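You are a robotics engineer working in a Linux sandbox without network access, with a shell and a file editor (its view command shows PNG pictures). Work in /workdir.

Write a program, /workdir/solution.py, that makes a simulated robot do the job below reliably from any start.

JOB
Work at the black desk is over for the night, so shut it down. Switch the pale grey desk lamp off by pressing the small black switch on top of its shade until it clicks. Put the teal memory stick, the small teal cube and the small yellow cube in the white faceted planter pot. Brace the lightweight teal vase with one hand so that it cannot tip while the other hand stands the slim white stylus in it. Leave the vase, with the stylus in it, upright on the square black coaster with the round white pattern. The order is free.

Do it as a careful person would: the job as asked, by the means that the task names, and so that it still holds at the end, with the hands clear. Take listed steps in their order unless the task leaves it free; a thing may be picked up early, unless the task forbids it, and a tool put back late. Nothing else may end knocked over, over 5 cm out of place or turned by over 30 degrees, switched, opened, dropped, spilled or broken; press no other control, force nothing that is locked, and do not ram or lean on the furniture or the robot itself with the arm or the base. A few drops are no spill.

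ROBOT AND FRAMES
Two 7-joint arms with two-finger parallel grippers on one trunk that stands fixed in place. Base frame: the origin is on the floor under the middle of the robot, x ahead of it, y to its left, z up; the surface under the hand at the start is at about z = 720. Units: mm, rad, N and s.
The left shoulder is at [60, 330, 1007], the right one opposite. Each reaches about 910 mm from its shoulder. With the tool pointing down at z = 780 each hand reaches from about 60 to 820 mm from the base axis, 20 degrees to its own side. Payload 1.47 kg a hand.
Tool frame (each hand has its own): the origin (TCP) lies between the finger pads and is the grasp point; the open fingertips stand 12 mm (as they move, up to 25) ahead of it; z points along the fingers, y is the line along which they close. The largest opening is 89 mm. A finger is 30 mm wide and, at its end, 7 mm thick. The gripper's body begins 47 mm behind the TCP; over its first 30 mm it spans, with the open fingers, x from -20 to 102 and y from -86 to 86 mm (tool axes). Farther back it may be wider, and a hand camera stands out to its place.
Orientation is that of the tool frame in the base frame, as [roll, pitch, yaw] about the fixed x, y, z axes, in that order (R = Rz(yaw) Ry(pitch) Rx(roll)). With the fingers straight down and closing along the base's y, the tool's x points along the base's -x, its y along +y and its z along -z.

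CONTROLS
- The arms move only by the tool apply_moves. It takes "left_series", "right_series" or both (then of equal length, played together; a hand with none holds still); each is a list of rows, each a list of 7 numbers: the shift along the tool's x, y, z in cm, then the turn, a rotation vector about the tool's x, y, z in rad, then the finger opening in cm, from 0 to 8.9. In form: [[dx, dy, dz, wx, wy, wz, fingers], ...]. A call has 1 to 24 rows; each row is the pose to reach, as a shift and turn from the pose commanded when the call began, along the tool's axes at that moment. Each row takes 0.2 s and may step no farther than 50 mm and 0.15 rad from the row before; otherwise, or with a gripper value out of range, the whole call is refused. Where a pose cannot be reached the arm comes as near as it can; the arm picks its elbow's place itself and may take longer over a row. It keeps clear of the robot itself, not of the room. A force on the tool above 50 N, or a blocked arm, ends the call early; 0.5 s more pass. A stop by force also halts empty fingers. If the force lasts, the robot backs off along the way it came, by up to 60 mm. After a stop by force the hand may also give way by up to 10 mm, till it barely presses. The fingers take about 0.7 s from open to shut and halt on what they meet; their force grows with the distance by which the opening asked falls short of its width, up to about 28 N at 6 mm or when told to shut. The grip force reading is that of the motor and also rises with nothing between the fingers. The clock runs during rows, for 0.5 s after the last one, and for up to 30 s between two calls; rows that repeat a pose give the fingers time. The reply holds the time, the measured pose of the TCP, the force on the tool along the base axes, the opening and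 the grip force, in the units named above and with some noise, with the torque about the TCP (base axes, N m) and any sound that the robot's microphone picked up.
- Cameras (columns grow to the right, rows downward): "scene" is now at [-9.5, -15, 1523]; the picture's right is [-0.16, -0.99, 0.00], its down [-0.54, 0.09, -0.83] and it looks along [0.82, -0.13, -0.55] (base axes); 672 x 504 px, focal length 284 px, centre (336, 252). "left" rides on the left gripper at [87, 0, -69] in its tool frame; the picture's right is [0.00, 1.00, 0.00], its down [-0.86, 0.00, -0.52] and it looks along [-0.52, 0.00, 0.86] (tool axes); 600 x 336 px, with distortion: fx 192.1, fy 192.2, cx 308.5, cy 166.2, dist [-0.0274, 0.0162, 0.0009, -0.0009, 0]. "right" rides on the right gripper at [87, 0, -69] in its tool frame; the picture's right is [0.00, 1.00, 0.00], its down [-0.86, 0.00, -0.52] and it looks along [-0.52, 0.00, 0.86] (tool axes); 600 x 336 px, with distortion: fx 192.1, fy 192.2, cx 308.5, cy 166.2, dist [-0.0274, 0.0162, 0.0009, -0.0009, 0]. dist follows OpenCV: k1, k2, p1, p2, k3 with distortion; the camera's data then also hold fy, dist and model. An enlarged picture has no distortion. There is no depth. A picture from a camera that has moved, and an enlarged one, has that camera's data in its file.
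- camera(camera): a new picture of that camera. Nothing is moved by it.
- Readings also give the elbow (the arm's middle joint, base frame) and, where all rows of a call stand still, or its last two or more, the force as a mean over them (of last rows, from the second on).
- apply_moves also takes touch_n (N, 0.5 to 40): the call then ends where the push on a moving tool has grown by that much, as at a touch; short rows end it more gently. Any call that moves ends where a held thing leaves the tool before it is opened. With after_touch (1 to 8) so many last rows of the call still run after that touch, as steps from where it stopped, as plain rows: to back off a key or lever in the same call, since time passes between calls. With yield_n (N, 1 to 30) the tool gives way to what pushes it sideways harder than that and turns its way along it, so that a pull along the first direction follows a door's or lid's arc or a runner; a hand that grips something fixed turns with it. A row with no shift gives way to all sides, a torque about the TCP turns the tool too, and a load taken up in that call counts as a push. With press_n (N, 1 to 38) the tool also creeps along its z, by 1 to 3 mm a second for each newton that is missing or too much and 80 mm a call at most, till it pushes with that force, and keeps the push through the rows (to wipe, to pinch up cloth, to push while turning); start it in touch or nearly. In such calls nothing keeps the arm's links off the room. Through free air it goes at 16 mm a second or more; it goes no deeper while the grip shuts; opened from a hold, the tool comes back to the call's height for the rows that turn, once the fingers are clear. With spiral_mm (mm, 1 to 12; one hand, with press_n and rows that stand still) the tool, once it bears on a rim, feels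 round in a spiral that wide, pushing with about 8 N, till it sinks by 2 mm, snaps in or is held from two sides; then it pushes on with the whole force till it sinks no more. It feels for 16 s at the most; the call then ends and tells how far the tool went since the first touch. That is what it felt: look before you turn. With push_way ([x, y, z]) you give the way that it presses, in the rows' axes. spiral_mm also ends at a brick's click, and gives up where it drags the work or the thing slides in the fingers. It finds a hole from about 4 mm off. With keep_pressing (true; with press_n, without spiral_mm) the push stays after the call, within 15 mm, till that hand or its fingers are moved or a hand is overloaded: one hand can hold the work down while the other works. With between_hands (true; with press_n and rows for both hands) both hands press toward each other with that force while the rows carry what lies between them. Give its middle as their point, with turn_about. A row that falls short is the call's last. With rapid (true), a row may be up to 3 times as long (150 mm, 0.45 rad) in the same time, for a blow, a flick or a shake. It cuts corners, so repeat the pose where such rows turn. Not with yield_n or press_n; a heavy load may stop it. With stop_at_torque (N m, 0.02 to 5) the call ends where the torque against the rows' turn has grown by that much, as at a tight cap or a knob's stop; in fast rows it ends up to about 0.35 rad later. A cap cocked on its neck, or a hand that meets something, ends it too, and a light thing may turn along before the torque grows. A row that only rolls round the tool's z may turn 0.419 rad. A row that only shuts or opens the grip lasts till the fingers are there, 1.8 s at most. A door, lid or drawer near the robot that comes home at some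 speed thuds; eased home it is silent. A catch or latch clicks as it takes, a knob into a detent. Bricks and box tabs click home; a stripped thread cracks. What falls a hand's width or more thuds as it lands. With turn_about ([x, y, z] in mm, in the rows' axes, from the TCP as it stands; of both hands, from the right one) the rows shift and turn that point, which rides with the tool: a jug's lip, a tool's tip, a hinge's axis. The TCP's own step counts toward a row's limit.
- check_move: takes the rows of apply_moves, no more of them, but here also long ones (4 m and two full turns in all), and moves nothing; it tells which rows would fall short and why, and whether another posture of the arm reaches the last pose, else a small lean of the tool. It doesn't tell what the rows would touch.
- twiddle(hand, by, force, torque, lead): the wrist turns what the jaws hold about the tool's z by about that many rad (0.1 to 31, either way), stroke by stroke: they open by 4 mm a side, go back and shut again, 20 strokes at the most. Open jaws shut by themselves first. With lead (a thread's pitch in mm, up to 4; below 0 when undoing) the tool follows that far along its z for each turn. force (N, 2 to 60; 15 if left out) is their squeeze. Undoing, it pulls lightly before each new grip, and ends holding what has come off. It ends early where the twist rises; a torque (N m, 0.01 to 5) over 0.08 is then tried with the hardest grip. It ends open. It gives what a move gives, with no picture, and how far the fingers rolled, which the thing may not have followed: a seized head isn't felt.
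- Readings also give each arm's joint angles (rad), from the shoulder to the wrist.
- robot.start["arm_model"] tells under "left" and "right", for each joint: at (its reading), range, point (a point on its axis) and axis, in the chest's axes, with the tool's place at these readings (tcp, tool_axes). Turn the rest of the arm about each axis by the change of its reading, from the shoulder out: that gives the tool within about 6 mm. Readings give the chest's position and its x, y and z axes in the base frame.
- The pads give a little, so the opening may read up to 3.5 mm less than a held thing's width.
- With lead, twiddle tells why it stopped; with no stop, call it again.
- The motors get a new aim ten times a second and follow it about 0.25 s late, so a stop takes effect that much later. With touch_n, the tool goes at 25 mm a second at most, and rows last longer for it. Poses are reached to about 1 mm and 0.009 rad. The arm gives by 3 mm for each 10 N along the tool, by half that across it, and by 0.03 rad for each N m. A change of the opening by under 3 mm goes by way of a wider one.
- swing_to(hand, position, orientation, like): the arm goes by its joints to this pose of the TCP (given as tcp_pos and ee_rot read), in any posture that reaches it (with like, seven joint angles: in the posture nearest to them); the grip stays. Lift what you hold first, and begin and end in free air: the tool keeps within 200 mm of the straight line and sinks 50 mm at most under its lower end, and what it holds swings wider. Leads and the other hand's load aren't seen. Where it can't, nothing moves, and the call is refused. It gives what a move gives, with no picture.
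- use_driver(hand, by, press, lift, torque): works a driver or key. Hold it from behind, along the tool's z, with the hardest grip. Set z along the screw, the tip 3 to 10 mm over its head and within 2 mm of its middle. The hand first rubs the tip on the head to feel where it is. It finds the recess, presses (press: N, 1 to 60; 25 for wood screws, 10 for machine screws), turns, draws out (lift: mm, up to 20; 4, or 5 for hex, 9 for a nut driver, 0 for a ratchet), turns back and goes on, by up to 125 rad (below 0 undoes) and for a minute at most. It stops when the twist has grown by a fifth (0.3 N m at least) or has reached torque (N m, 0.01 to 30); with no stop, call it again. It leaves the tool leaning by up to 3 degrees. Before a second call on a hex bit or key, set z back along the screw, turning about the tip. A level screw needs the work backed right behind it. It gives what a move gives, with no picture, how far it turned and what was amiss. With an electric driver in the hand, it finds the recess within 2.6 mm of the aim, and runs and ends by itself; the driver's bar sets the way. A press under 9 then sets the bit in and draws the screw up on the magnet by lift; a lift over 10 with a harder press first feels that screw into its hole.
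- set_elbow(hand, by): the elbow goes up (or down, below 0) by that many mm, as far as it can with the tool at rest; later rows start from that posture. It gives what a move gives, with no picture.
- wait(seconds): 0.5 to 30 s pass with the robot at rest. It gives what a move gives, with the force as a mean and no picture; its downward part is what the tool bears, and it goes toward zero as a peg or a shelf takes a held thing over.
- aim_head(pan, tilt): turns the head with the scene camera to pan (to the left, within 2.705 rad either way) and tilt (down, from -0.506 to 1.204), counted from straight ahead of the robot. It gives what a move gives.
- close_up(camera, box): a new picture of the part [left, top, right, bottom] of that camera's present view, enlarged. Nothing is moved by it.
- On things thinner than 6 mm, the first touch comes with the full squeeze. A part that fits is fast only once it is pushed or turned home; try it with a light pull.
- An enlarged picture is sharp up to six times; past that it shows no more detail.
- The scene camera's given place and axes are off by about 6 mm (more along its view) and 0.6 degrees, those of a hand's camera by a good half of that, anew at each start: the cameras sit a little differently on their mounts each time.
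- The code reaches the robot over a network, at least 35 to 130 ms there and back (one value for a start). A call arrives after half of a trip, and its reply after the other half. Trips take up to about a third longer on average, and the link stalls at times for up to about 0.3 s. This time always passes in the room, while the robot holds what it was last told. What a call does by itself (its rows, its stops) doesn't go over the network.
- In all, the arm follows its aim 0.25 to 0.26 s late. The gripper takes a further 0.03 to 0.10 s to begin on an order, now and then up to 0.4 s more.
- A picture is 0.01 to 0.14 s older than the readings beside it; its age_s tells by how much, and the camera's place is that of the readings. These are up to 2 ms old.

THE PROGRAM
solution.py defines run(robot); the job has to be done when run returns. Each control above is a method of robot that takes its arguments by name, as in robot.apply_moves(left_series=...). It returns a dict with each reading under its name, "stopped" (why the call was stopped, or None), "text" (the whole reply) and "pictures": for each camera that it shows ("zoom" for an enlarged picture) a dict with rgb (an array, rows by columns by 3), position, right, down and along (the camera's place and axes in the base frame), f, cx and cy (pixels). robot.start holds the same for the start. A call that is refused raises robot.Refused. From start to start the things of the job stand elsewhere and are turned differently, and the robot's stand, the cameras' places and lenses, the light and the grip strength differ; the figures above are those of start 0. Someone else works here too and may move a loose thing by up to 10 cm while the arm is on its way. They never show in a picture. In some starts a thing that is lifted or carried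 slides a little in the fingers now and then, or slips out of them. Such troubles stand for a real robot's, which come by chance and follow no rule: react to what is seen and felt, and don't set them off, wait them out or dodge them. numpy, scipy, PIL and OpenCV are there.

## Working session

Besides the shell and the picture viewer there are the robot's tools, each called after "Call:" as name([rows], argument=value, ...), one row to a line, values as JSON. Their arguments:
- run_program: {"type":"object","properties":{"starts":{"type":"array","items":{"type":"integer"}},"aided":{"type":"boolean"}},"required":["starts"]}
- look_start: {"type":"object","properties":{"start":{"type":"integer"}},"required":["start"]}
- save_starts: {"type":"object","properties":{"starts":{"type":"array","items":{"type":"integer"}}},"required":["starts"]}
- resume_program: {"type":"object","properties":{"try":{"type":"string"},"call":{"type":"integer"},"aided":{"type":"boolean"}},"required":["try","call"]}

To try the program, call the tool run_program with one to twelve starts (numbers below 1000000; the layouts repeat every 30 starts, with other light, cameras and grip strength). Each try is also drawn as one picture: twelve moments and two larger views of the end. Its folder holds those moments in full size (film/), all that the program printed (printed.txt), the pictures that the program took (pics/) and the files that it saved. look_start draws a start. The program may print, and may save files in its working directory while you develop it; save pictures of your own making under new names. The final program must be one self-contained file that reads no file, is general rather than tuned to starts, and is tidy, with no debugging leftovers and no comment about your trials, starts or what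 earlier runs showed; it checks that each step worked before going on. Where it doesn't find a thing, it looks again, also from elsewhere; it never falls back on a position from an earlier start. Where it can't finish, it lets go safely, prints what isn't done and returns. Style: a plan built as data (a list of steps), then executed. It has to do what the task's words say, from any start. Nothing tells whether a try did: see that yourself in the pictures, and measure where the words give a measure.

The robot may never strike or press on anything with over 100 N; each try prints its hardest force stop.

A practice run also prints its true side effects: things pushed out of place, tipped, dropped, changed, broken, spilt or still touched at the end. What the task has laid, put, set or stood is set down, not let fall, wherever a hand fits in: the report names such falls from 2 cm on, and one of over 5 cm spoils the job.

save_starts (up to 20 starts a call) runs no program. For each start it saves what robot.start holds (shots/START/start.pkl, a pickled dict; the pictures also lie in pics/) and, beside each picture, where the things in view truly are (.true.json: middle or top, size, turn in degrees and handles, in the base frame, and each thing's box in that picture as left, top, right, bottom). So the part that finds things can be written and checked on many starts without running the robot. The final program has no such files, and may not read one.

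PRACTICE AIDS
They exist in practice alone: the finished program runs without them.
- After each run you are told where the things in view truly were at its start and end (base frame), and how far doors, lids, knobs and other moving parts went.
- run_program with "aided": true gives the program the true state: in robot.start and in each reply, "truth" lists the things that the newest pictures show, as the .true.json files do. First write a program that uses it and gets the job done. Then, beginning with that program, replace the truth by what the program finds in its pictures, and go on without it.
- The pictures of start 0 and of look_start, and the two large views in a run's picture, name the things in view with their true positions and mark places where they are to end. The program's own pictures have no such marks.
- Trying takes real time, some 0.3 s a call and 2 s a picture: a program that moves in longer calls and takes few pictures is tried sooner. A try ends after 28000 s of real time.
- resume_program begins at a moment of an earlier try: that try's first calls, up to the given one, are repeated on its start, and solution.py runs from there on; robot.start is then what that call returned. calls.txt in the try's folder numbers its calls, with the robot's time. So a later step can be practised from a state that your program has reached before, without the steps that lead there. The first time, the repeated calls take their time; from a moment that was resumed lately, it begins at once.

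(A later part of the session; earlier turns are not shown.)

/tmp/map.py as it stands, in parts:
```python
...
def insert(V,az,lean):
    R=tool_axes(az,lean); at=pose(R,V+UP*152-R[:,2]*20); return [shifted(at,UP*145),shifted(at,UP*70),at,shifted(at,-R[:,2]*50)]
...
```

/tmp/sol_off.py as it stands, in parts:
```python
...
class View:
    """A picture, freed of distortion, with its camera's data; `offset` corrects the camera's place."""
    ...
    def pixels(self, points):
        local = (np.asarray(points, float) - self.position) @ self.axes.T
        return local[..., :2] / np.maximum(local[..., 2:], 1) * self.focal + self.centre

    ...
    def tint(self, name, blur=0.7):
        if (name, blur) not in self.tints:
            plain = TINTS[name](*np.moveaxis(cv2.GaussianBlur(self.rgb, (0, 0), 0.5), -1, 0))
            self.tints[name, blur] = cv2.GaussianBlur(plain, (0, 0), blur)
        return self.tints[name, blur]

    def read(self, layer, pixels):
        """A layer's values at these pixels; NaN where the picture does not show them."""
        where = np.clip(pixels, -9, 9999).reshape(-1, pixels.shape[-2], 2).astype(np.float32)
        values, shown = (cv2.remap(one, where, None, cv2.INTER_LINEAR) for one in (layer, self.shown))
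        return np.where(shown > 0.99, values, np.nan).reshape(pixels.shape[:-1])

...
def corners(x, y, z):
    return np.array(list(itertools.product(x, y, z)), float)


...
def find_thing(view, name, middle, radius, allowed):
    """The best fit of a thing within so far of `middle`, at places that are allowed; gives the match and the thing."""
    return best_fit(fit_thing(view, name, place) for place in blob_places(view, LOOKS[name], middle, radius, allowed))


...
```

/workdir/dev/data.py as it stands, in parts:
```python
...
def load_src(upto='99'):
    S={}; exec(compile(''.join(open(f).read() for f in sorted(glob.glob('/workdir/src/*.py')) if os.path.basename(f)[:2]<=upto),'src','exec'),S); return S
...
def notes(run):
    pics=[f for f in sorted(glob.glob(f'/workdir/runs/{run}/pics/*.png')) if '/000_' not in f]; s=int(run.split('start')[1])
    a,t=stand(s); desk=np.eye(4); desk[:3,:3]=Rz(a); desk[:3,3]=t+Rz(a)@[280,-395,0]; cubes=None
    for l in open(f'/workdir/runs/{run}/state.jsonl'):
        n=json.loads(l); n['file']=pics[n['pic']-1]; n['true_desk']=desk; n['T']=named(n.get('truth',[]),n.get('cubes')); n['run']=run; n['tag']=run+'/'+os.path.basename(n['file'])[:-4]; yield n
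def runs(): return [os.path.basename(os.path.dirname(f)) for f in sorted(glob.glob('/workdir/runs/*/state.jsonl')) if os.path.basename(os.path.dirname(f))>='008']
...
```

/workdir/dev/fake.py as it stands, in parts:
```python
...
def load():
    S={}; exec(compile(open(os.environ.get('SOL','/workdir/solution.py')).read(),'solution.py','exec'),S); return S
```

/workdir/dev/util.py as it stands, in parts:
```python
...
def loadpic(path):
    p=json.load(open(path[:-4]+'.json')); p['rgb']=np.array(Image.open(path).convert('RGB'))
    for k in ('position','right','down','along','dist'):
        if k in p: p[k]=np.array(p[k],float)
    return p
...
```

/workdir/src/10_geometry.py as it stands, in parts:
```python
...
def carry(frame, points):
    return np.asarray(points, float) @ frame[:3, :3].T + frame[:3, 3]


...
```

View /workdir/pics/m.png

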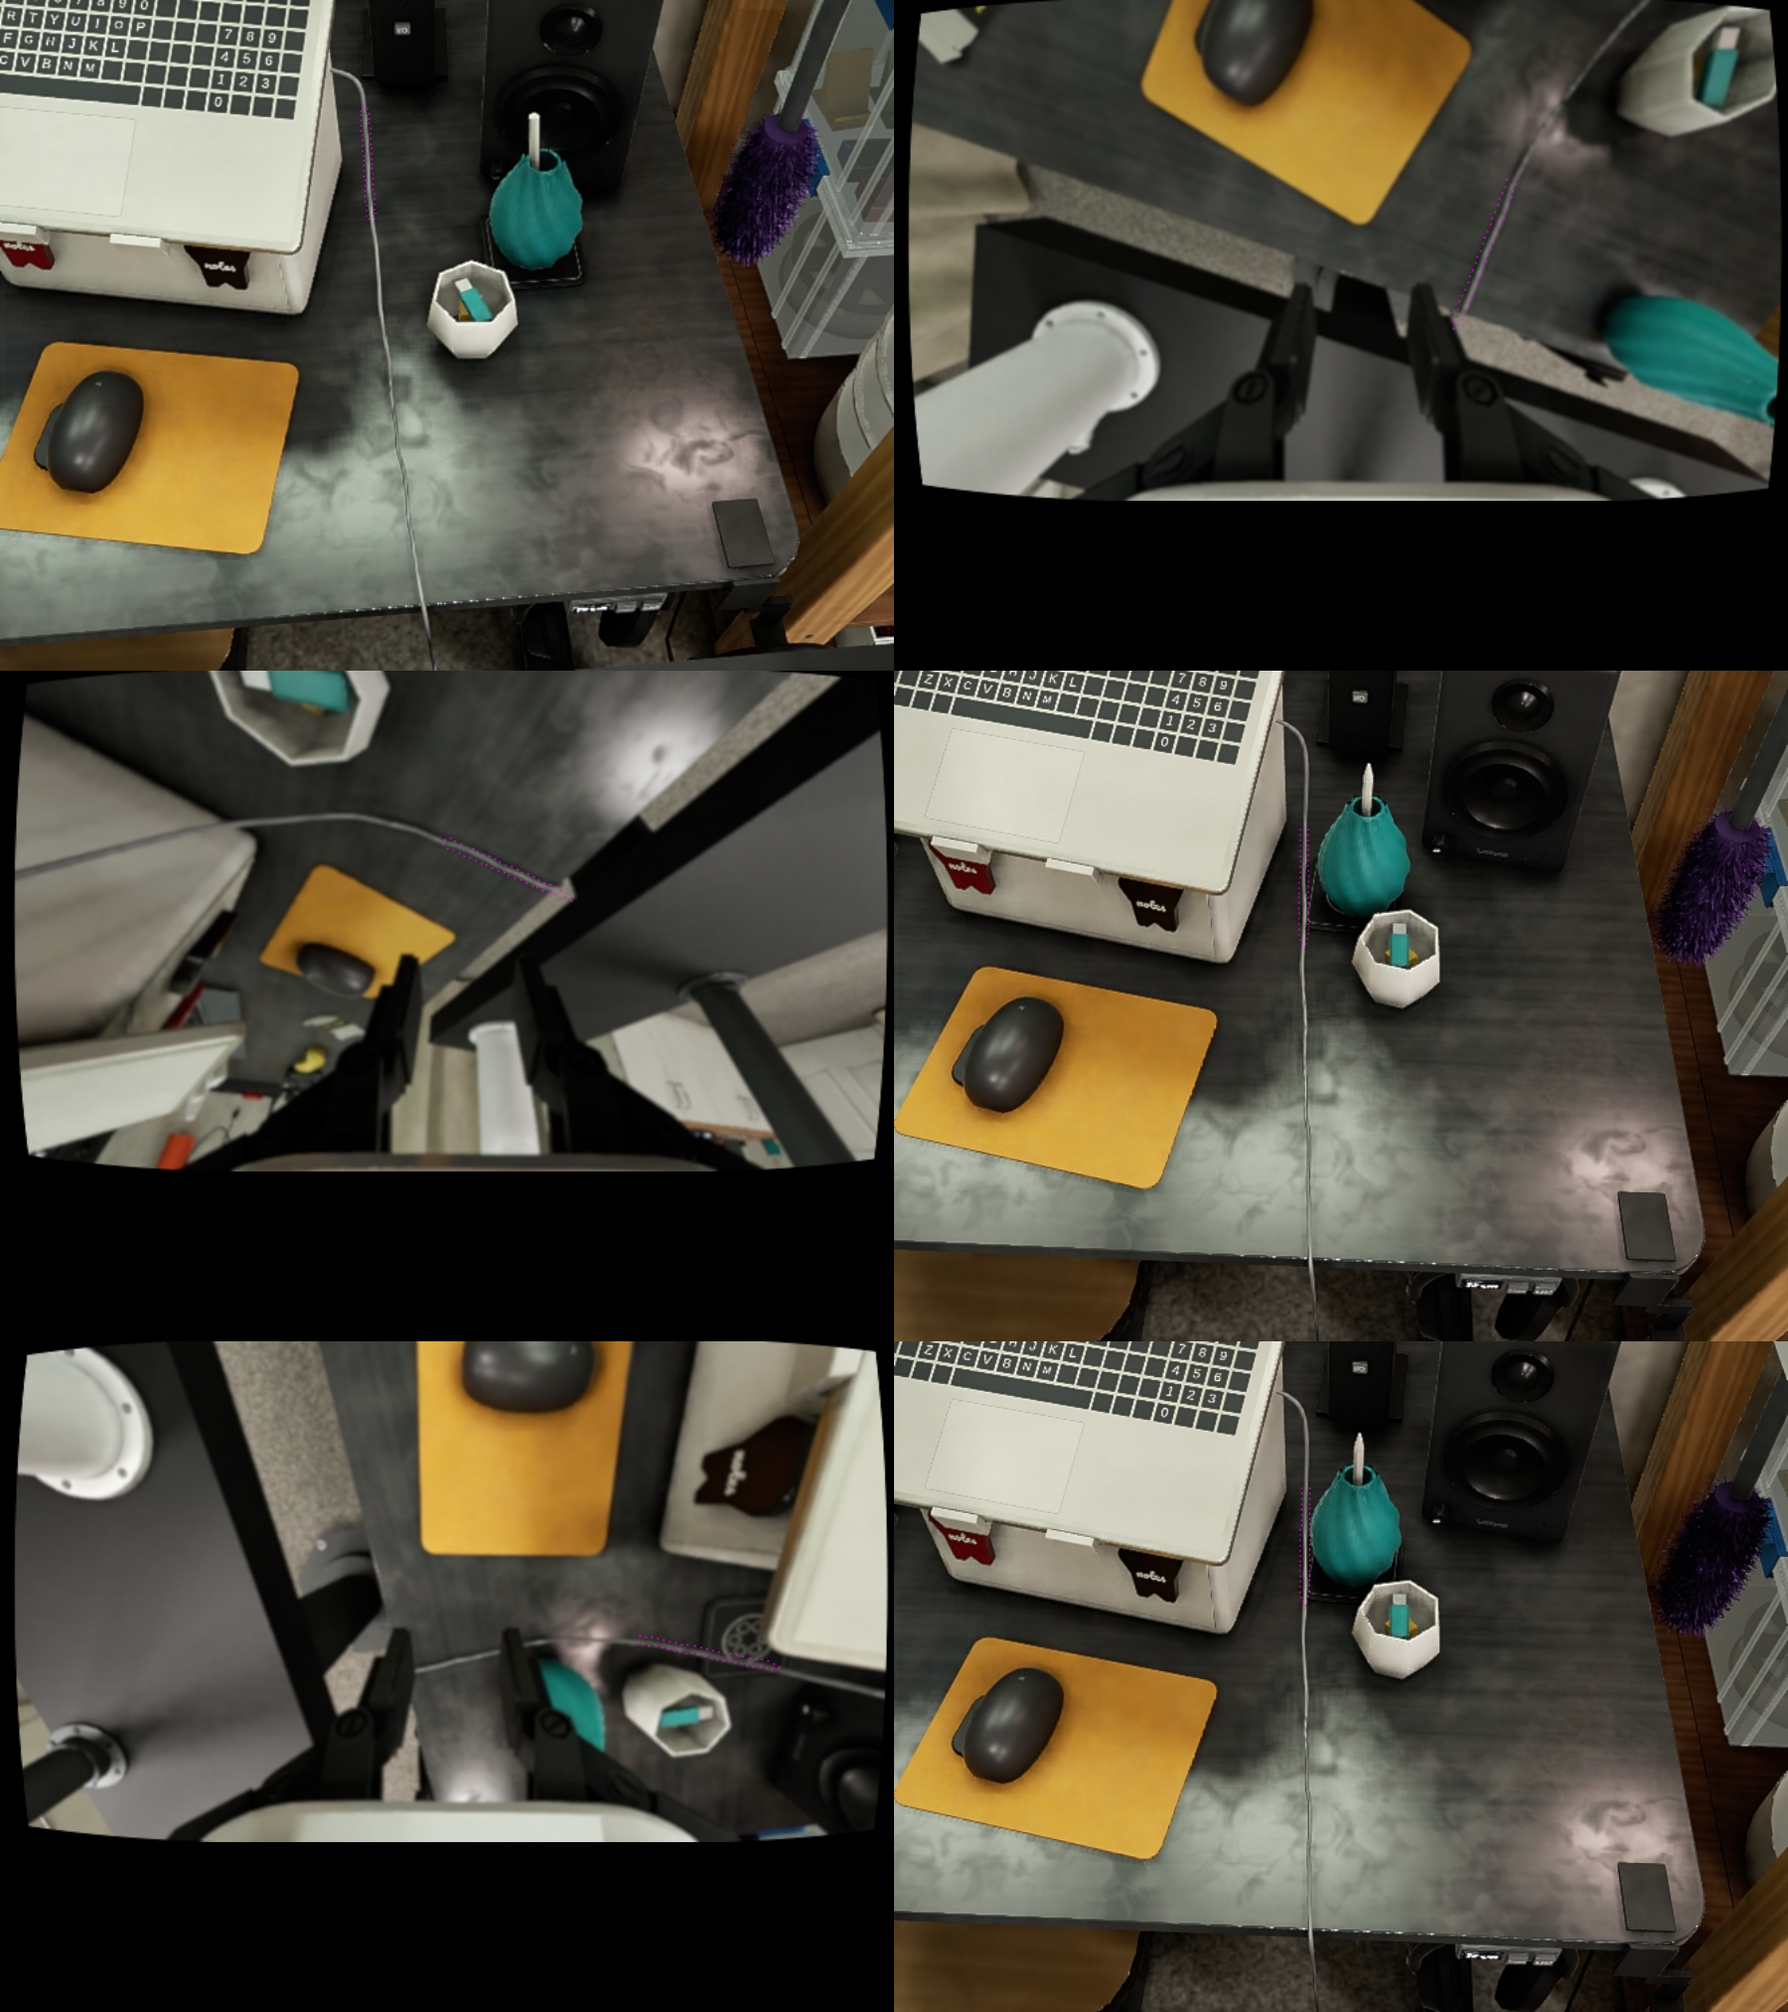

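```bash
cd /workdir && cat > /tmp/f2.py <<'EOF'
import sys; sys.path.insert(0,'/workdir/dev')
from data import *
S=load_src('55'); globals().update(S)
def feats(v,th):
    L=v.tint('white'); rd=lambda xs,ys: v.read(L,v.pixels(carry(th.frame,corners(xs,ys,(5,))).reshape(len(xs),len(ys),3)))
    mid=np.nanmedian(rd(np.arange(-60,61,5),(0,)))
    ends=[np.nanmedian(rd(e*np.arange(55,70,3),(0,)))-np.median(rd(e*np.arange(90,110,3),np.arange(-5,6)).max(1)) for e in(1,-1)]
    flat=np.nanmedian(rd(np.arange(-60,61,5),(0,))[:,0]-rd(np.arange(-60,61,5),(-3,3)).mean(1))
    return f'bright {mid-np.percentile(L,97):.2f} abs {np.exp(mid/4)-25:.0f} ends {np.sort(ends).round(1)} flat {flat:.2f}'
for run in runs():
    for n in notes(run):
        k=n['what'][0]
        if k not in('survey','scan','glance','spot') or k in('glance','spot') and n['what'][2]!='stylus' or 'stylus' not in n['T']: continue
        v=View(loadpic(n['file'])); c=np.array(n['T']['stylus']['centre'])
        if c[2]<740: sc,th=find_thing(v,'stylus',c,25,lambda p:np.ones(len(p),bool)); tag='TRUE '
        else: sc,th=find_thing(v,'stylus',carry(n['true_desk'],(220,330,720)),260,lambda p:abs(carry(np.linalg.inv(n['true_desk']),p)[:,1]-335)<70); tag='false'
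        if th and sc>.6: print(tag,n['tag'],f'{sc:.2f}',feats(v,th))
for s in range(30):
    st=pickle.load(open(f'/workdir/shots/{s}/start.pkl','rb')); v=View(st['pictures']['scene'])
    t=[t for t in json.load(open(f'/workdir/shots/{s}/pics/000_scene.true.json'))['things'] if t['name']=='stylus']
    if t:
        sc,th=find_thing(v,'stylus',np.array(t[0]['centre']),25,lambda p:np.ones(len(p),bool))
        if th and sc>.6: print('TRUE0',s,f'{sc:.2f}',feats(v,th))
EOF
python3 -W ignore /tmp/f2.py | sort | cut -c1-120
```

```text
TRUE  008_start0/018_zoom 0.97 bright 0.53 abs 233 ends [0.3 1.1] flat 0.21
TRUE  008_start0/087_right 1.00 bright 2.18 abs 184 ends [4.6 4.7] flat 0.76
TRUE  009_start0/001_zoom 0.97 bright 0.49 abs 246 ends [0.1 1.3] flat 0.53
TRUE  010_start31/020_zoom 0.93 bright 0.47 abs 234 ends [0.9 nan] flat 0.59
TRUE  010_start31/067_zoom 0.90 bright 0.44 abs 226 ends [0.9 6.6] flat 0.65
TRUE  010_start31/080_zoom 0.90 bright 0.40 abs 226 ends [0.8 7.1] flat 0.66
TRUE  010_start31/092_zoom 0.90 bright 0.40 abs 226 ends [0.9 7.2] flat 0.68
TRUE  010_start31/112_right 0.94 bright 1.45 abs 158 ends [4.1 5.4] flat 0.98
TRUE  010_start31/121_zoom 0.77 bright 0.16 abs 215 ends [1.6 7.2] flat 0.97
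TRUE  010_start31/124_right 0.91 bright 1.02 abs 160 ends [3.5 6.4] flat 0.80
TRUE  010_start31/160_right 0.64 bright -3.45 abs 53 ends [-1.  -0.4] flat 0.36
TRUE  010_start47/018_zoom 0.98 bright 0.31 abs 224 ends [1.8 3. ] flat 0.37
TRUE  010_start47/107_right 1.00 bright 1.24 abs 207 ends [4.5 4.7] flat 0.56
TRUE  010_start59/019_zoom 0.96 bright 0.07 abs 203 ends [0.9 4.6] flat 0.33
TRUE  010_start59/090_right 1.00 bright 1.88 abs 189 ends [3.9 4.6] flat 0.64
TRUE  011_start0/023_zoom 0.99 bright 0.43 abs 229 ends [0.3 1.8] flat 0.35
TRUE  011_start0/101_right 1.00 bright 1.73 abs 171 ends [4.3 4.5] flat 0.78
TRUE  011_start0/115_right 1.00 bright 1.05 abs 182 ends [3.8 4.8] flat 1.02
TRUE  012_start31/025_zoom 0.92 bright 0.52 abs 229 ends [1.  7.2] flat 0.68
TRUE  012_start31/113_right 0.97 bright 1.58 abs 203 ends [4.5 6.3] flat 0.62
TRUE  012_start4/023_zoom 0.96 bright 0.16 abs 203 ends [1.  4.7] flat 0.34
TRUE  012_start4/050_zoom 0.96 bright 0.17 abs 209 ends [1.  4.5] flat 0.33
TRUE  012_start4/101_right 1.00 bright 1.41 abs 232 ends [3.5 4.2] flat 0.77
TRUE  012_start7/026_zoom 0.99 bright -0.08 abs 189 ends [3.9 5.3] flat 0.56
TRUE  012_start7/081_right 1.00 bright 0.44 abs 205 ends [4.5 nan] flat 0.62
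TRUE  012_start7/096_right 0.98 bright 1.11 abs 211 ends [0.9 5.1] flat 0.92
TRUE0 0 0.93 bright -0.72 abs 200 ends [-0.2  1.4] flat 0.61
TRUE0 1 0.92 bright -0.51 abs 190 ends [0.6 6.1] flat 0.50
TRUE0 10 0.95 bright -0.45 abs 198 ends [1.2 3. ] flat 0.51
TRUE0 11 0.99 bright -0.29 abs 233 ends [2.8 6.7] flat 0.58
TRUE0 12 0.95 bright -0.52 abs 182 ends [4.5 7.2] flat 0.49
TRUE0 13 0.98 bright -0.25 abs 226 ends [2.6 7.8] flat 0.67
TRUE0 14 0.93 bright -0.41 abs 195 ends [2.  3.8] flat 0.47
TRUE0 15 0.99 bright -0.39 abs 225 ends [1.5 4.6] flat 0.65
TRUE0 16 0.95 bright -0.75 abs 201 ends [2.7 4.1] flat 0.56
TRUE0 17 0.97 bright -0.17 abs 233 ends [2.1 2.8] flat 0.67
TRUE0 18 0.95 bright -0.34 abs 212 ends [2.3 7.8] flat 0.44
TRUE0 19 0.93 bright -0.28 abs 225 ends [1.2 3.1] flat 0.57
TRUE0 2 0.88 bright -0.65 abs 194 ends [1.1 3.2] flat 0.49
TRUE0 20 0.99 bright -0.34 abs 211 ends [2.3 4.6] flat 0.70
TRUE0 21 0.98 bright -0.26 abs 230 ends [1.7 2.1] flat 0.61
TRUE0 22 0.87 bright -0.33 abs 208 ends [0.1 3.3] flat 0.47
TRUE0 23 0.97 bright -0.32 abs 220 ends [0.9 4.4] flat 0.50
TRUE0 24 0.98 bright -0.31 abs 216 ends [2.4 2.4] flat 0.71
TRUE0 25 0.97 bright -0.45 abs 202 ends [0.9 7.3] flat 0.67
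TRUE0 26 0.99 bright -0.98 abs 174 ends [3.6 6.9] flat 0.64
TRUE0 27 0.97 bright -0.42 abs 160 ends [2.3 3.4] flat 0.57
TRUE0 28 0.99 bright -0.35 abs 200 ends [2.1 3.2] flat 0.63
TRUE0 29 0.91 bright -0.47 abs 197 ends [-1.   1.2] flat 0.31
TRUE0 3 0.99 bright -0.07 abs 232 ends [2.7 3.7] flat 0.70
TRUE0 4 0.87 bright -0.41 abs 197 ends [1.2 3.9] flat 0.38
TRUE0 5 0.94 bright -0.58 abs 207 ends [2.8 3.6] flat 0.62
TRUE0 6 0.99 bright 0.04 abs 221 ends [3.2 7.6] flat 0.70
TRUE0 7 0.83 bright -0.94 abs 175 ends [-0.6  3.5] flat 0.42
TRUE0 8 0.98 bright -0.47 abs 200 ends [2.  3.3] flat 0.60
TRUE0 9 0.98 bright -0.27 abs 197 ends [1.7 3.5] flat 0.91
false 010_start47/177_zoom 0.94 bright -2.14 abs 109 ends [0.3 0.3] flat 3.05
false 010_start59/137_zoom 0.69 bright -2.05 abs 108 ends [-0.1  0. ] flat 2.41
false 010_start59/160_zoom 0.66 bright -0.88 abs 154 ends [0.4 1.8] flat 0.20
false 011_start0/164_zoom 0.85 bright -1.45 abs 135 ends [-0.5 -0.1] flat 0.08
false 012_start31/170_zoom 0.91 bright -2.17 abs 108 ends [-0.6 -0.2] flat 1.92
false 012_start31/190_zoom 0.90 bright -2.11 abs 108 ends [-0.8 -0.6] flat 1.99
false 012_start31/191_zoom 0.91 bright -2.12 abs 108 ends [-0.8 -0.7] flat 1.99
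false 012_start31/196_right 0.82 bright -1.96 abs 93 ends [-0.   5.5] flat 0.79
false 012_start31/198_right 0.86 bright -1.20 abs 115 ends [-0.   4.6] flat 0.05
false 012_start31/200_right 0.74 bright 0.41 abs 161 ends [nan nan] flat nan
false 012_start31/203_right 0.77 bright -1.62 abs 100 ends [0.2 4.2] flat 0.97
false 012_start31/206_right 0.77 bright -1.68 abs 72 ends [-0.2  0.7] flat 0.17
false 012_start31/211_zoom 0.91 bright -2.14 abs 110 ends [-0.8 -0.4] flat 2.14
false 012_start31/212_zoom 0.92 bright -2.21 abs 108 ends [-0.9 -0.3] flat 2.06
false 012_start31/217_right 0.64 bright -2.06 abs 84 ends [-0.5  nan] flat 1.22
false 012_start31/221_right 0.72 bright -0.30 abs 119 ends [nan nan] flat nan
false 012_start31/223_right 0.74 bright -1.84 abs 88 ends [-0.5 -0.4] flat 0.96
false 012_start31/226_zoom 0.85 bright -2.58 abs 96 ends [-0.5  0. ] flat 1.81
false 012_start31/245_zoom 0.73 bright -2.42 abs 101 ends [-0.   0.3] flat 2.07
false 012_start31/246_zoom 0.76 bright -2.28 abs 105 ends [-0.1  0.3] flat 1.99
false 012_start31/249_right 0.91 bright -0.78 abs 103 ends [0.3 5.1] flat 0.23
false 012_start31/251_right 0.75 bright -2.11 abs 94 ends [0.1 6.2] flat 0.87
false 012_start31/268_right 0.75 bright -1.10 abs 82 ends [-0.7  0.2] flat 0.86
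false 012_start31/273_zoom 0.91 bright -2.11 abs 111 ends [-0.6  0.1] flat 2.05
false 012_start31/274_zoom 0.91 bright -2.20 abs 108 ends [-0.8 -0.4] flat 2.04
false 012_start31/275_zoom 0.91 bright -2.18 abs 109 ends [-0.8 -0.2] flat 2.04
false 012_start31/278_right 0.71 bright -1.50 abs 86 ends [0.  5.7] flat 0.87
false 012_start31/280_right 0.79 bright -1.05 abs 95 ends [-0.   0.1] flat 1.04
false 012_start31/297_right 0.85 bright -2.80 abs 52 ends [1.  1.4] flat 0.38
false 012_start31/301_zoom 0.92 bright -2.27 abs 106 ends [-0.7  0. ] flat 2.05
false 012_start31/320_zoom 0.91 bright -2.09 abs 110 ends [-0.3 -0.2] flat 2.06
false 012_start4/150_zoom 0.79 bright -3.06 abs 79 ends [-0.6 -0.3] flat 2.40
false 012_start4/151_zoom 0.84 bright -2.63 abs 91 ends [-0.9 -0.1] flat 2.29
false 012_start4/154_right 0.89 bright -1.12 abs 117 ends [-0.3 -0.2] flat 1.41
false 012_start4/156_right 0.96 bright -2.54 abs 104 ends [-0.1  0.6] flat 1.08
false 012_start4/158_right 0.64 bright -1.95 abs 98 ends [-0.6  2.2] flat 1.20
false 012_start4/163_zoom 0.83 bright -2.55 abs 91 ends [-1.4  0.2] flat 2.42
false 012_start4/164_zoom 0.85 bright -2.37 abs 97 ends [-0.1  0.5] flat 2.62
false 012_start4/167_right 0.69 bright -1.60 abs 106 ends [-0.9  nan] flat 1.27
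false 012_start4/185_zoom 0.88 bright -2.45 abs 94 ends [-0.6 -0.1] flat 2.37
false 012_start4/206_zoom 0.89 bright -1.92 abs 111 ends [-0.5  0. ] flat 2.34
false 012_start4/207_zoom 0.88 bright -2.04 abs 106 ends [-0.5 -0. ] flat 2.37
false 012_start4/210_right 0.66 bright -0.23 abs 188 ends [3.2 nan] flat 0.36
false 012_start4/212_right 0.88 bright -2.47 abs 96 ends [-0.3  0.9] flat 1.13
false 012_start4/218_right 0.87 bright -3.49 abs 67 ends [-0.5  0.3] flat 0.72
false 012_start4/229_right 0.82 bright -0.23 abs 189 ends [2.7 7.5] flat 0.16
false 012_start4/231_right 0.73 bright -2.62 abs 85 ends [-0.5  0.1] flat 0.99
false 012_start4/237_right 0.86 bright -3.26 abs 73 ends [-0.1  0.4] flat 0.78
false 012_start4/262_zoom 0.78 bright -2.01 abs 108 ends [-0.1 -0. ] flat 3.24
false 012_start4/263_zoom 0.78 bright -2.04 abs 107 ends [-0.4 -0.2] flat 3.22
false 012_start4/266_right 0.69 bright -2.19 abs 102 ends [-1.2  2. ] flat 1.10
false 012_start4/268_zoom 0.78 bright -2.05 abs 107 ends [-0.5 -0.1] flat 3.27
false 012_start7/147_zoom 0.79 bright -3.10 abs 79 ends [-0.3 -0.1] flat 1.95
```

```bash
cd /workdir && ls && wc -l src/* && cat build.sh off.sh && cat src/70_plan.py
```

```text
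build.sh
dev
mont.py
off.sh
pics
runs
shots
solution.py
src
src_v1
start0
tab.py
  157 src/10_geometry.py
  210 src/20_arm.py
  118 src/25_route.py
   73 src/30_room.py
   79 src/40_view.py
  206 src/45_finding.py
  126 src/50_body.py
  230 src/55_watcher.py
  583 src/60_skills.py
   49 src/70_plan.py
 1831 total
#!/bin/bash
# usage: build.sh [dev files appended]
cd /workdir; cat src/*.py "$@" > solution.py; python3 -c "import ast;ast.parse(open('solution.py').read())" && wc -l solution.py
#!/bin/bash
# offline plan check on two cores: off.sh starts...
cd /workdir; export OMP_NUM_THREADS=1 OPENBLAS_NUM_THREADS=1; A=(); B=(); k=0
for s in "$@"; do if (( k++ % 2 )); then A+=($s); else B+=($s); fi; done
python3 -W ignore dev/offline.py "${A[@]}" > /tmp/a.txt 2>&1 & python3 -W ignore dev/offline.py "${B[@]}" > /tmp/b.txt 2>&1; wait
cat /tmp/a.txt /tmp/b.txt | sort -n | cut -c1-330


# ---------------------------------------------------------------- the plan

# Each step: its words, the skill and what it is given, and how to tell that the step is done.
Step = namedtuple("Step", "words skill arguments done")
PLAN = [
    Step("switch the lamp off", "switch_lamp_off", (), lambda worker: worker.lamp_off),
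    Step("put the teal cube in the planter", "stow", ("teal cube",), lambda worker: "teal cube" in worker.stowed),
    Step("put the yellow cube in the planter", "stow", ("yellow cube",), lambda worker: "yellow cube" in worker.stowed),
    Step("put the memory stick in the planter", "stow", ("memory stick",), lambda worker: "memory stick" in worker.stowed),
    Step("stand the stylus in the braced vase", "stand_stylus", (), lambda worker: "stylus" in worker.stowed),
    Step("leave the vase on the coaster", "put_vase_on_coaster", (), Worker.vase_on_coaster),
    Step("take the hands clear and look the desk over", "take_stock", (), lambda worker: worker.at_rest),
]
ROUNDS, GOES_AT_A_STEP = 3, 3


def attempt(action, *arguments):
    """Runs the action, and gives the setback that it met, if any."""
    try:
        action(*arguments)
    except Setback as setback:
        print(f"Setback: {setback}.")
        return setback
    return None


def carry_out(worker, step):
    """Has a few goes at a step. Where room is short, the hand may push the hanging lead a little farther aside."""
    worker.lead_give = LEAD_GIVE
    for _ in range(GOES_AT_A_STEP):
        if step.done(worker):
            return
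        setback = attempt(getattr(worker, step.skill), *step.arguments)
        if isinstance(setback, NoRoom):
            worker.lead_give += LEAD_GIVE
        for _ in range(GOES_AT_A_STEP):
            setback = setback and attempt(worker.recover)


def run(robot):
    worker = Worker(robot)
    if not attempt(worker.get_ready):
        for _ in range(ROUNDS):
            for step in PLAN:
                carry_out(worker, step)
    left_over = [step.words for step in PLAN if not step.done(worker)]
    print("Not done: " + "; ".join(left_over) + "." if left_over else "The desk is shut down.")
```

```bash
cd /workdir && cat src/55_watcher.py
```

```text
# ---------------------------------------------------------------- looking

Hold = namedtuple("Hold", "name frame least")
STRAY = 130.0


def silhouette(name, foot, with_stylus=False):
    """Clouds of points whose hulls cover a tall thing in any picture."""
    clouds = [(VASE if name == "vase" else hoops([(0, 30), (33, 44), (PLANTER_HEIGHT, 39)])) * 1.05 + foot]
    return clouds + [hoops([(VASE_HEIGHT, 13), (170, 26)]) + foot] * with_stylus


class Watcher(Body):
    """What the robot learns from its cameras."""

    def __init__(self, robot):
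        super().__init__(robot)
        self.held = {hand: None for hand in self.arms}
        self.head = View(robot.start["pictures"]["scene"])
        self.camera_errors = {camera: np.zeros(3) for camera in ("scene", "left", "right")}
        self.lamp_off, self.last_coaster = False, None

    def look(self, hand):
        picture = self.call("camera", camera=hand)["pictures"][hand]
        return View(picture, self.tool(hand)[:3, :3] @ self.camera_errors[hand])

    def look_closely(self, points):
        """An enlarged picture of these points from the head's camera."""
        picture = self.call("close_up", camera="scene", box=self.head.box(points))["pictures"]["zoom"]
        return View(picture, self.camera_errors["scene"])

    def turn_head(self, pan, tilt):
        self.call("aim_head", pan=float(pan), tilt=float(tilt))
        self.head = View(self.call("camera", camera="scene")["pictures"]["scene"])

    def calibrate(self, hand):
        """Learns how far the hand's camera is off from where its picture shows the fingers' screws."""
        if self.width(hand) < WIDE_OPEN - 1:
            self.grip(hand, WIDE_OPEN)
        view, tool = self.look(hand), self.tool(hand)
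        guesses = np.mgrid[-9:10:1.5, -9:10:1.5, -12:13:2].reshape(3, -1).T @ view.axes @ tool[:3, :3]
        score, shift = settle(view, FINGER_SCREWS, lambda shifts: tool @ frames_of(0 * shifts, shifts), guesses, (1, 1, 1), 1)
        if score > 0.85:
            self.camera_errors[hand] -= shift

    # ---- the desk and the lamp

    def place_desk(self, view, middle, radius):
        """Sets the desk's frame by the orange mouse pad; tells whether the picture shows that."""
        score, pad = find_thing(view, "mouse pad", middle, radius, lambda points: points[:, 0] > -200)
        if score < LOOKS["mouse pad"].least:
            return False
        turn = about(UP, wrapped(pad.yaw - PAD_YAW, math.pi))
        self.move_desk(pose(turn, pad.foot - turn @ PAD_PLACE))
        return True

    def move_desk(self, frame):
        self.desk_frame, self.lead = frame, carry(frame, LEAD)

    def get_ready(self):
        self.calibrate("left")
        self.calibrate("right")
        self.find_desk()

    def find_desk(self):
        """Finds the desk, looking round if need be, and leaves the head aimed at the work."""
        pans = [0.0, -0.7, 0.7]
        while not self.place_desk(self.head, (450, 0), 650):
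            if not pans:
                raise Setback("the desk is not to be seen")
            self.turn_head(pans.pop(0), 0.75)
        sight = carry(self.desk_frame, WORK_AREA).mean(0) - self.head.position
        self.turn_head(math.atan2(sight[1], sight[0]), math.atan2(-sight[2], math.hypot(*sight[:2])))
        pad = carry(self.desk_frame, PAD_PLACE)
        self.place_desk(self.look_closely(pad + hoops([(0, 200)])), pad, 50)

    def align_desk(self, switch):
        """Corrects the desk's frame and the head's camera by where the hand's camera has found the switch."""
        shift = at_height(switch - carry(self.desk_frame, SWITCH_PLACE), 0)
        self.move_desk(shifted(self.desk_frame, shift))
        self.camera_errors["scene"] += shift

    def sight_switch(self, view):
        """The sight line to the lamp's switch in a list, which is empty if the picture does not show it."""
        guess = carry(self.desk_frame, SWITCH_PLACE)
        plane = np.linalg.svd([guess - view.position])[2][1:]
        frames = lambda shifts: np.array([pose(self.desk_frame[:3, :3], place) for place in guess + shifts @ plane])
        guesses = np.mgrid[-30:31:2, -30:31:2].reshape(2, -1).T
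        score, shift = settle(view, SWITCH_MARKS, frames, guesses, (1, 1), 2)
        return [(view.position, unit(guess + shift @ plane - view.position))] * bool(score > 0.7)

    def lamp_glow(self):
        """How bright the wall behind the lamp is, against the wall higher up."""
        view = self.look("right")
        lit, unlit = (np.nanmean(view.read(view.rgb.mean(2), view.pixels(carry(self.desk_frame, wall))))
                      for wall in (LAMPLIT_WALL, UNLIT_WALL))
        return lit / unlit

    # ---- the things on the desk

    def in_sight(self, view, points):
        """Which of the points lie over the desk, with no furniture between them and the camera."""
        lines = points[:, None] + np.linspace(0, 0.9, 40)[:, None] * (view.position - points)[:, None]
        on_desk = carry(np.linalg.inv(self.desk_frame), points)[:, :2].min(1) > -10
        return on_desk & (gap_to(self.in_room(FURNITURE.values()), lines).min(1) > -15)

    def less_tall_things(self, view, but=None):
        """The view without what the vase and the planter cover, and so without what is in them."""
        return view.without(*(cloud for name in TALL if name != but and name in self.things for cloud in
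                              silhouette(name, self.things[name].foot, name == "vase" and "stylus" in self.stowed)))

    def less_all_things(self, view):
        solids = [solid for name, thing in self.things.items() if name not in TALL for solid in thing.solids()]
        return self.less_tall_things(view).without(*(
            solid.middle + corners(*[(-1, 1)] * 3) * solid.half @ solid.rotation.T for solid in solids))

    def seek(self, view, name, middle, radius, avoid=()):
        """Looks for one thing in a picture, not at the places to avoid; gives the match and the thing, or None."""
        def allowed(points):
            return self.in_sight(view, points) & [all(apart(point, other) > 18 for other in avoid) for point in points]

        view = view if name == "vase" else self.less_tall_things(view, but=name)
        score, thing = find_thing(view, name, middle, radius, allowed)
        if score >= LOOKS[name].least:
            self.last_coaster = thing if name == "coaster" else self.last_coaster
            return score, thing
        if name == "coaster" and self.last_coaster:
            score, thing = fit_thing(view, "covered coaster", (*self.last_coaster.foot[:2], self.last_coaster.yaw))
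            if score >= LOOKS[thing.name].least and apart(thing.foot, self.last_coaster.foot) < 10:
                return score, Thing(name, thing.foot, thing.yaw)
        return score, None

    def take_in(self, view, names, middle, radius):
        """Notes where the picture shows the named things, and gives the names of those that it shows."""
        scores = {}
        for name in (name for name in (*BULKY, "stylus", "yellow cube", "teal cube", "memory stick") if name in names):
            scores[name], thing = self.seek(view, name, middle, radius)
            if thing:
                self.things[name] = thing
            else:
                del scores[name]
        teal = sorted({"teal cube", "memory stick"} & set(scores), key=scores.get)
        if len(teal) == 2 and apart(*(self.things[name].foot for name in teal)) < 18:
            _, self.things[teal[0]] = self.seek(view, teal[0], middle, radius, [self.things[teal[1]].foot])
            if not self.things[teal[0]]:
                del self.things[teal[0]], scores[teal[0]]
        self.stowed -= set(scores)
        return set(scores)

    def survey(self):
        """Finds everything on the desk afresh with the head's camera."""
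        area = carry(self.desk_frame, WORK_AREA)
        view = self.look_closely(np.vstack([area, area + UP * VASE_HEIGHT]))
        self.things = {}
        self.take_in(view, KINDS, area.mean(0), 310)
        self.lead = trace_lead(self.less_all_things(view), carry(self.desk_frame, LEAD), self.desk_frame[:3, 1], 70)

    def scan(self, hand, names):
        self.take_in(self.look(hand), names, self.tool(hand)[:3, 3], 260)

    def glance(self, hand, name):
        """Looks for a thing from near by, and notes what else is plainly no longer where it was. Gives it or None."""
        view = self.look(hand)
        held = [hold.name for hold in self.held.values() if hold]
        for other in (other for other in TALL if other in self.things and other not in (name, *held)):
            score, thing = self.seek(view, other, self.things[other].foot, STRAY)
            if score > 0.7 and apart(thing.foot, self.things[other].foot) > 12:
                self.things[other] = thing
        _, thing = self.seek(view, name, self.things[name].foot, STRAY)
        self.things[name] = thing or self.things[name]
        if name not in BULKY:
            near = (self.lead[:, 2] < DESK_Z + 12) & (gap_to(self.things[name].solids(), self.lead) < 50)
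            self.lead = trace_lead(self.less_all_things(view), self.lead, self.desk_frame[:3, 1], 12, near)
        return thing

    def spot(self, hand, name):
        """Finds a thing again from near by."""
        if not self.glance(hand, name):
            raise Setback(f"the {name} is not where it was")
        return self.things[name]

    def seen_in_planter(self, name):
        """Whether the right hand's camera sees the thing's tint in the planter's mouth."""
        view, foot = self.look("right"), self.things["planter"].foot
        inside = foot + hoops(itertools.product((30, 55), range(2, 28, 2)), 24)
        tint = view.read(view.tint(LOOKS[name].guises[0][0].tint), view.pixels(inside))
        rim = view.read(view.tint(LOOKS[name].guises[0][0].tint), view.pixels(foot + hoops([(PLANTER_HEIGHT, 32)])))
        return np.mean(tint > np.nanmedian(rim) + 0.8) > 0.12

    # ---- the stylus at the vase

    def sight_mouth(self, view):
        """Where the middle of the vase's mouth is."""
        guesses = [(*self.things["vase"].foot[:2] + shift, 0, 1) for shift in np.mgrid[-12:13:4, -12:13:4].reshape(2, -1).T]
        score, (x, y, _, _) = settle(view, [VASE_MOUTH], standing_frames, guesses, (1, 1, 0, 0.02), 3)
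        return at_height((x, y) if score > 0.4 else self.things["vase"].foot, DESK_Z + VASE_HEIGHT)

    def sight_stylus(self, tip, down):
        """The vase's mouth, and the held stylus's tip and direction in the right tool's frame, by the left camera."""
        view, tool = self.look("left"), self.tool("right")
        grip = tip - down * ((tip - tip_reach(2 * STYLUS_RADIUS) * UP) @ down)

        def frames(settings):
            """From rows of the stylus's tilt in the fingers, its length below them, and a shift across them."""
            turns = Rotation.from_rotvec(settings[:, :1] * (0, 1, 0))
            upright = Rotation.from_matrix(rod(down, 0 * down, 1).rotation)
            return tool @ frames_of((turns * upright).as_rotvec(), grip + turns.apply(down) * settings[:, 1:2]
                                    + turns.apply(np.cross(down, (0, 1, 0))) * settings[:, 2:])

        guesses = list(itertools.product(np.arange(-0.4, 0.41, 0.02), math.dist(tip, grip) + np.arange(-15, 21, 5), [0]))
        score, settings = best_fit(settle(view, marks, frames, guesses, (0.007, 1, 1), 3) for marks in STYLUS_ENDS)
        if score > 0.62:
            end = np.linalg.inv(tool) @ frames(settings[None])[0]
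            tip, down = end[:3, 3], -end[:3, 2]
        return self.sight_mouth(view), tip, down

    def seen_in_vase(self, hand):
        """Whether the hand's camera sees the end of the stylus stand out of the vase's mouth."""
        view, foot = self.look(hand), self.things["vase"].foot

        def frames(settings):
            """From rows of where the stylus passes the mouth and how it leans."""
            leans = unit(np.column_stack([np.clip(settings[:, 2:], -0.35, 0.35), np.ones(len(settings))]))
            mouths = foot + np.column_stack([np.clip(settings[:, :2], -14, 14), np.full(len(settings), VASE_HEIGHT)])
            return frames_of(np.cross(UP, leans), mouths + 45 * leans) @ np.diag([1, -1, -1, 1])

        guesses = list(itertools.product(*[range(-12, 13, 4)] * 2, *[(-0.25, -0.12, 0, 0.12, 0.25)] * 2))
        return settle(view, STYLUS_ENDS[1], frames, guesses, (1, 1, 0.03, 0.03), 3)[0] > 0.6
```

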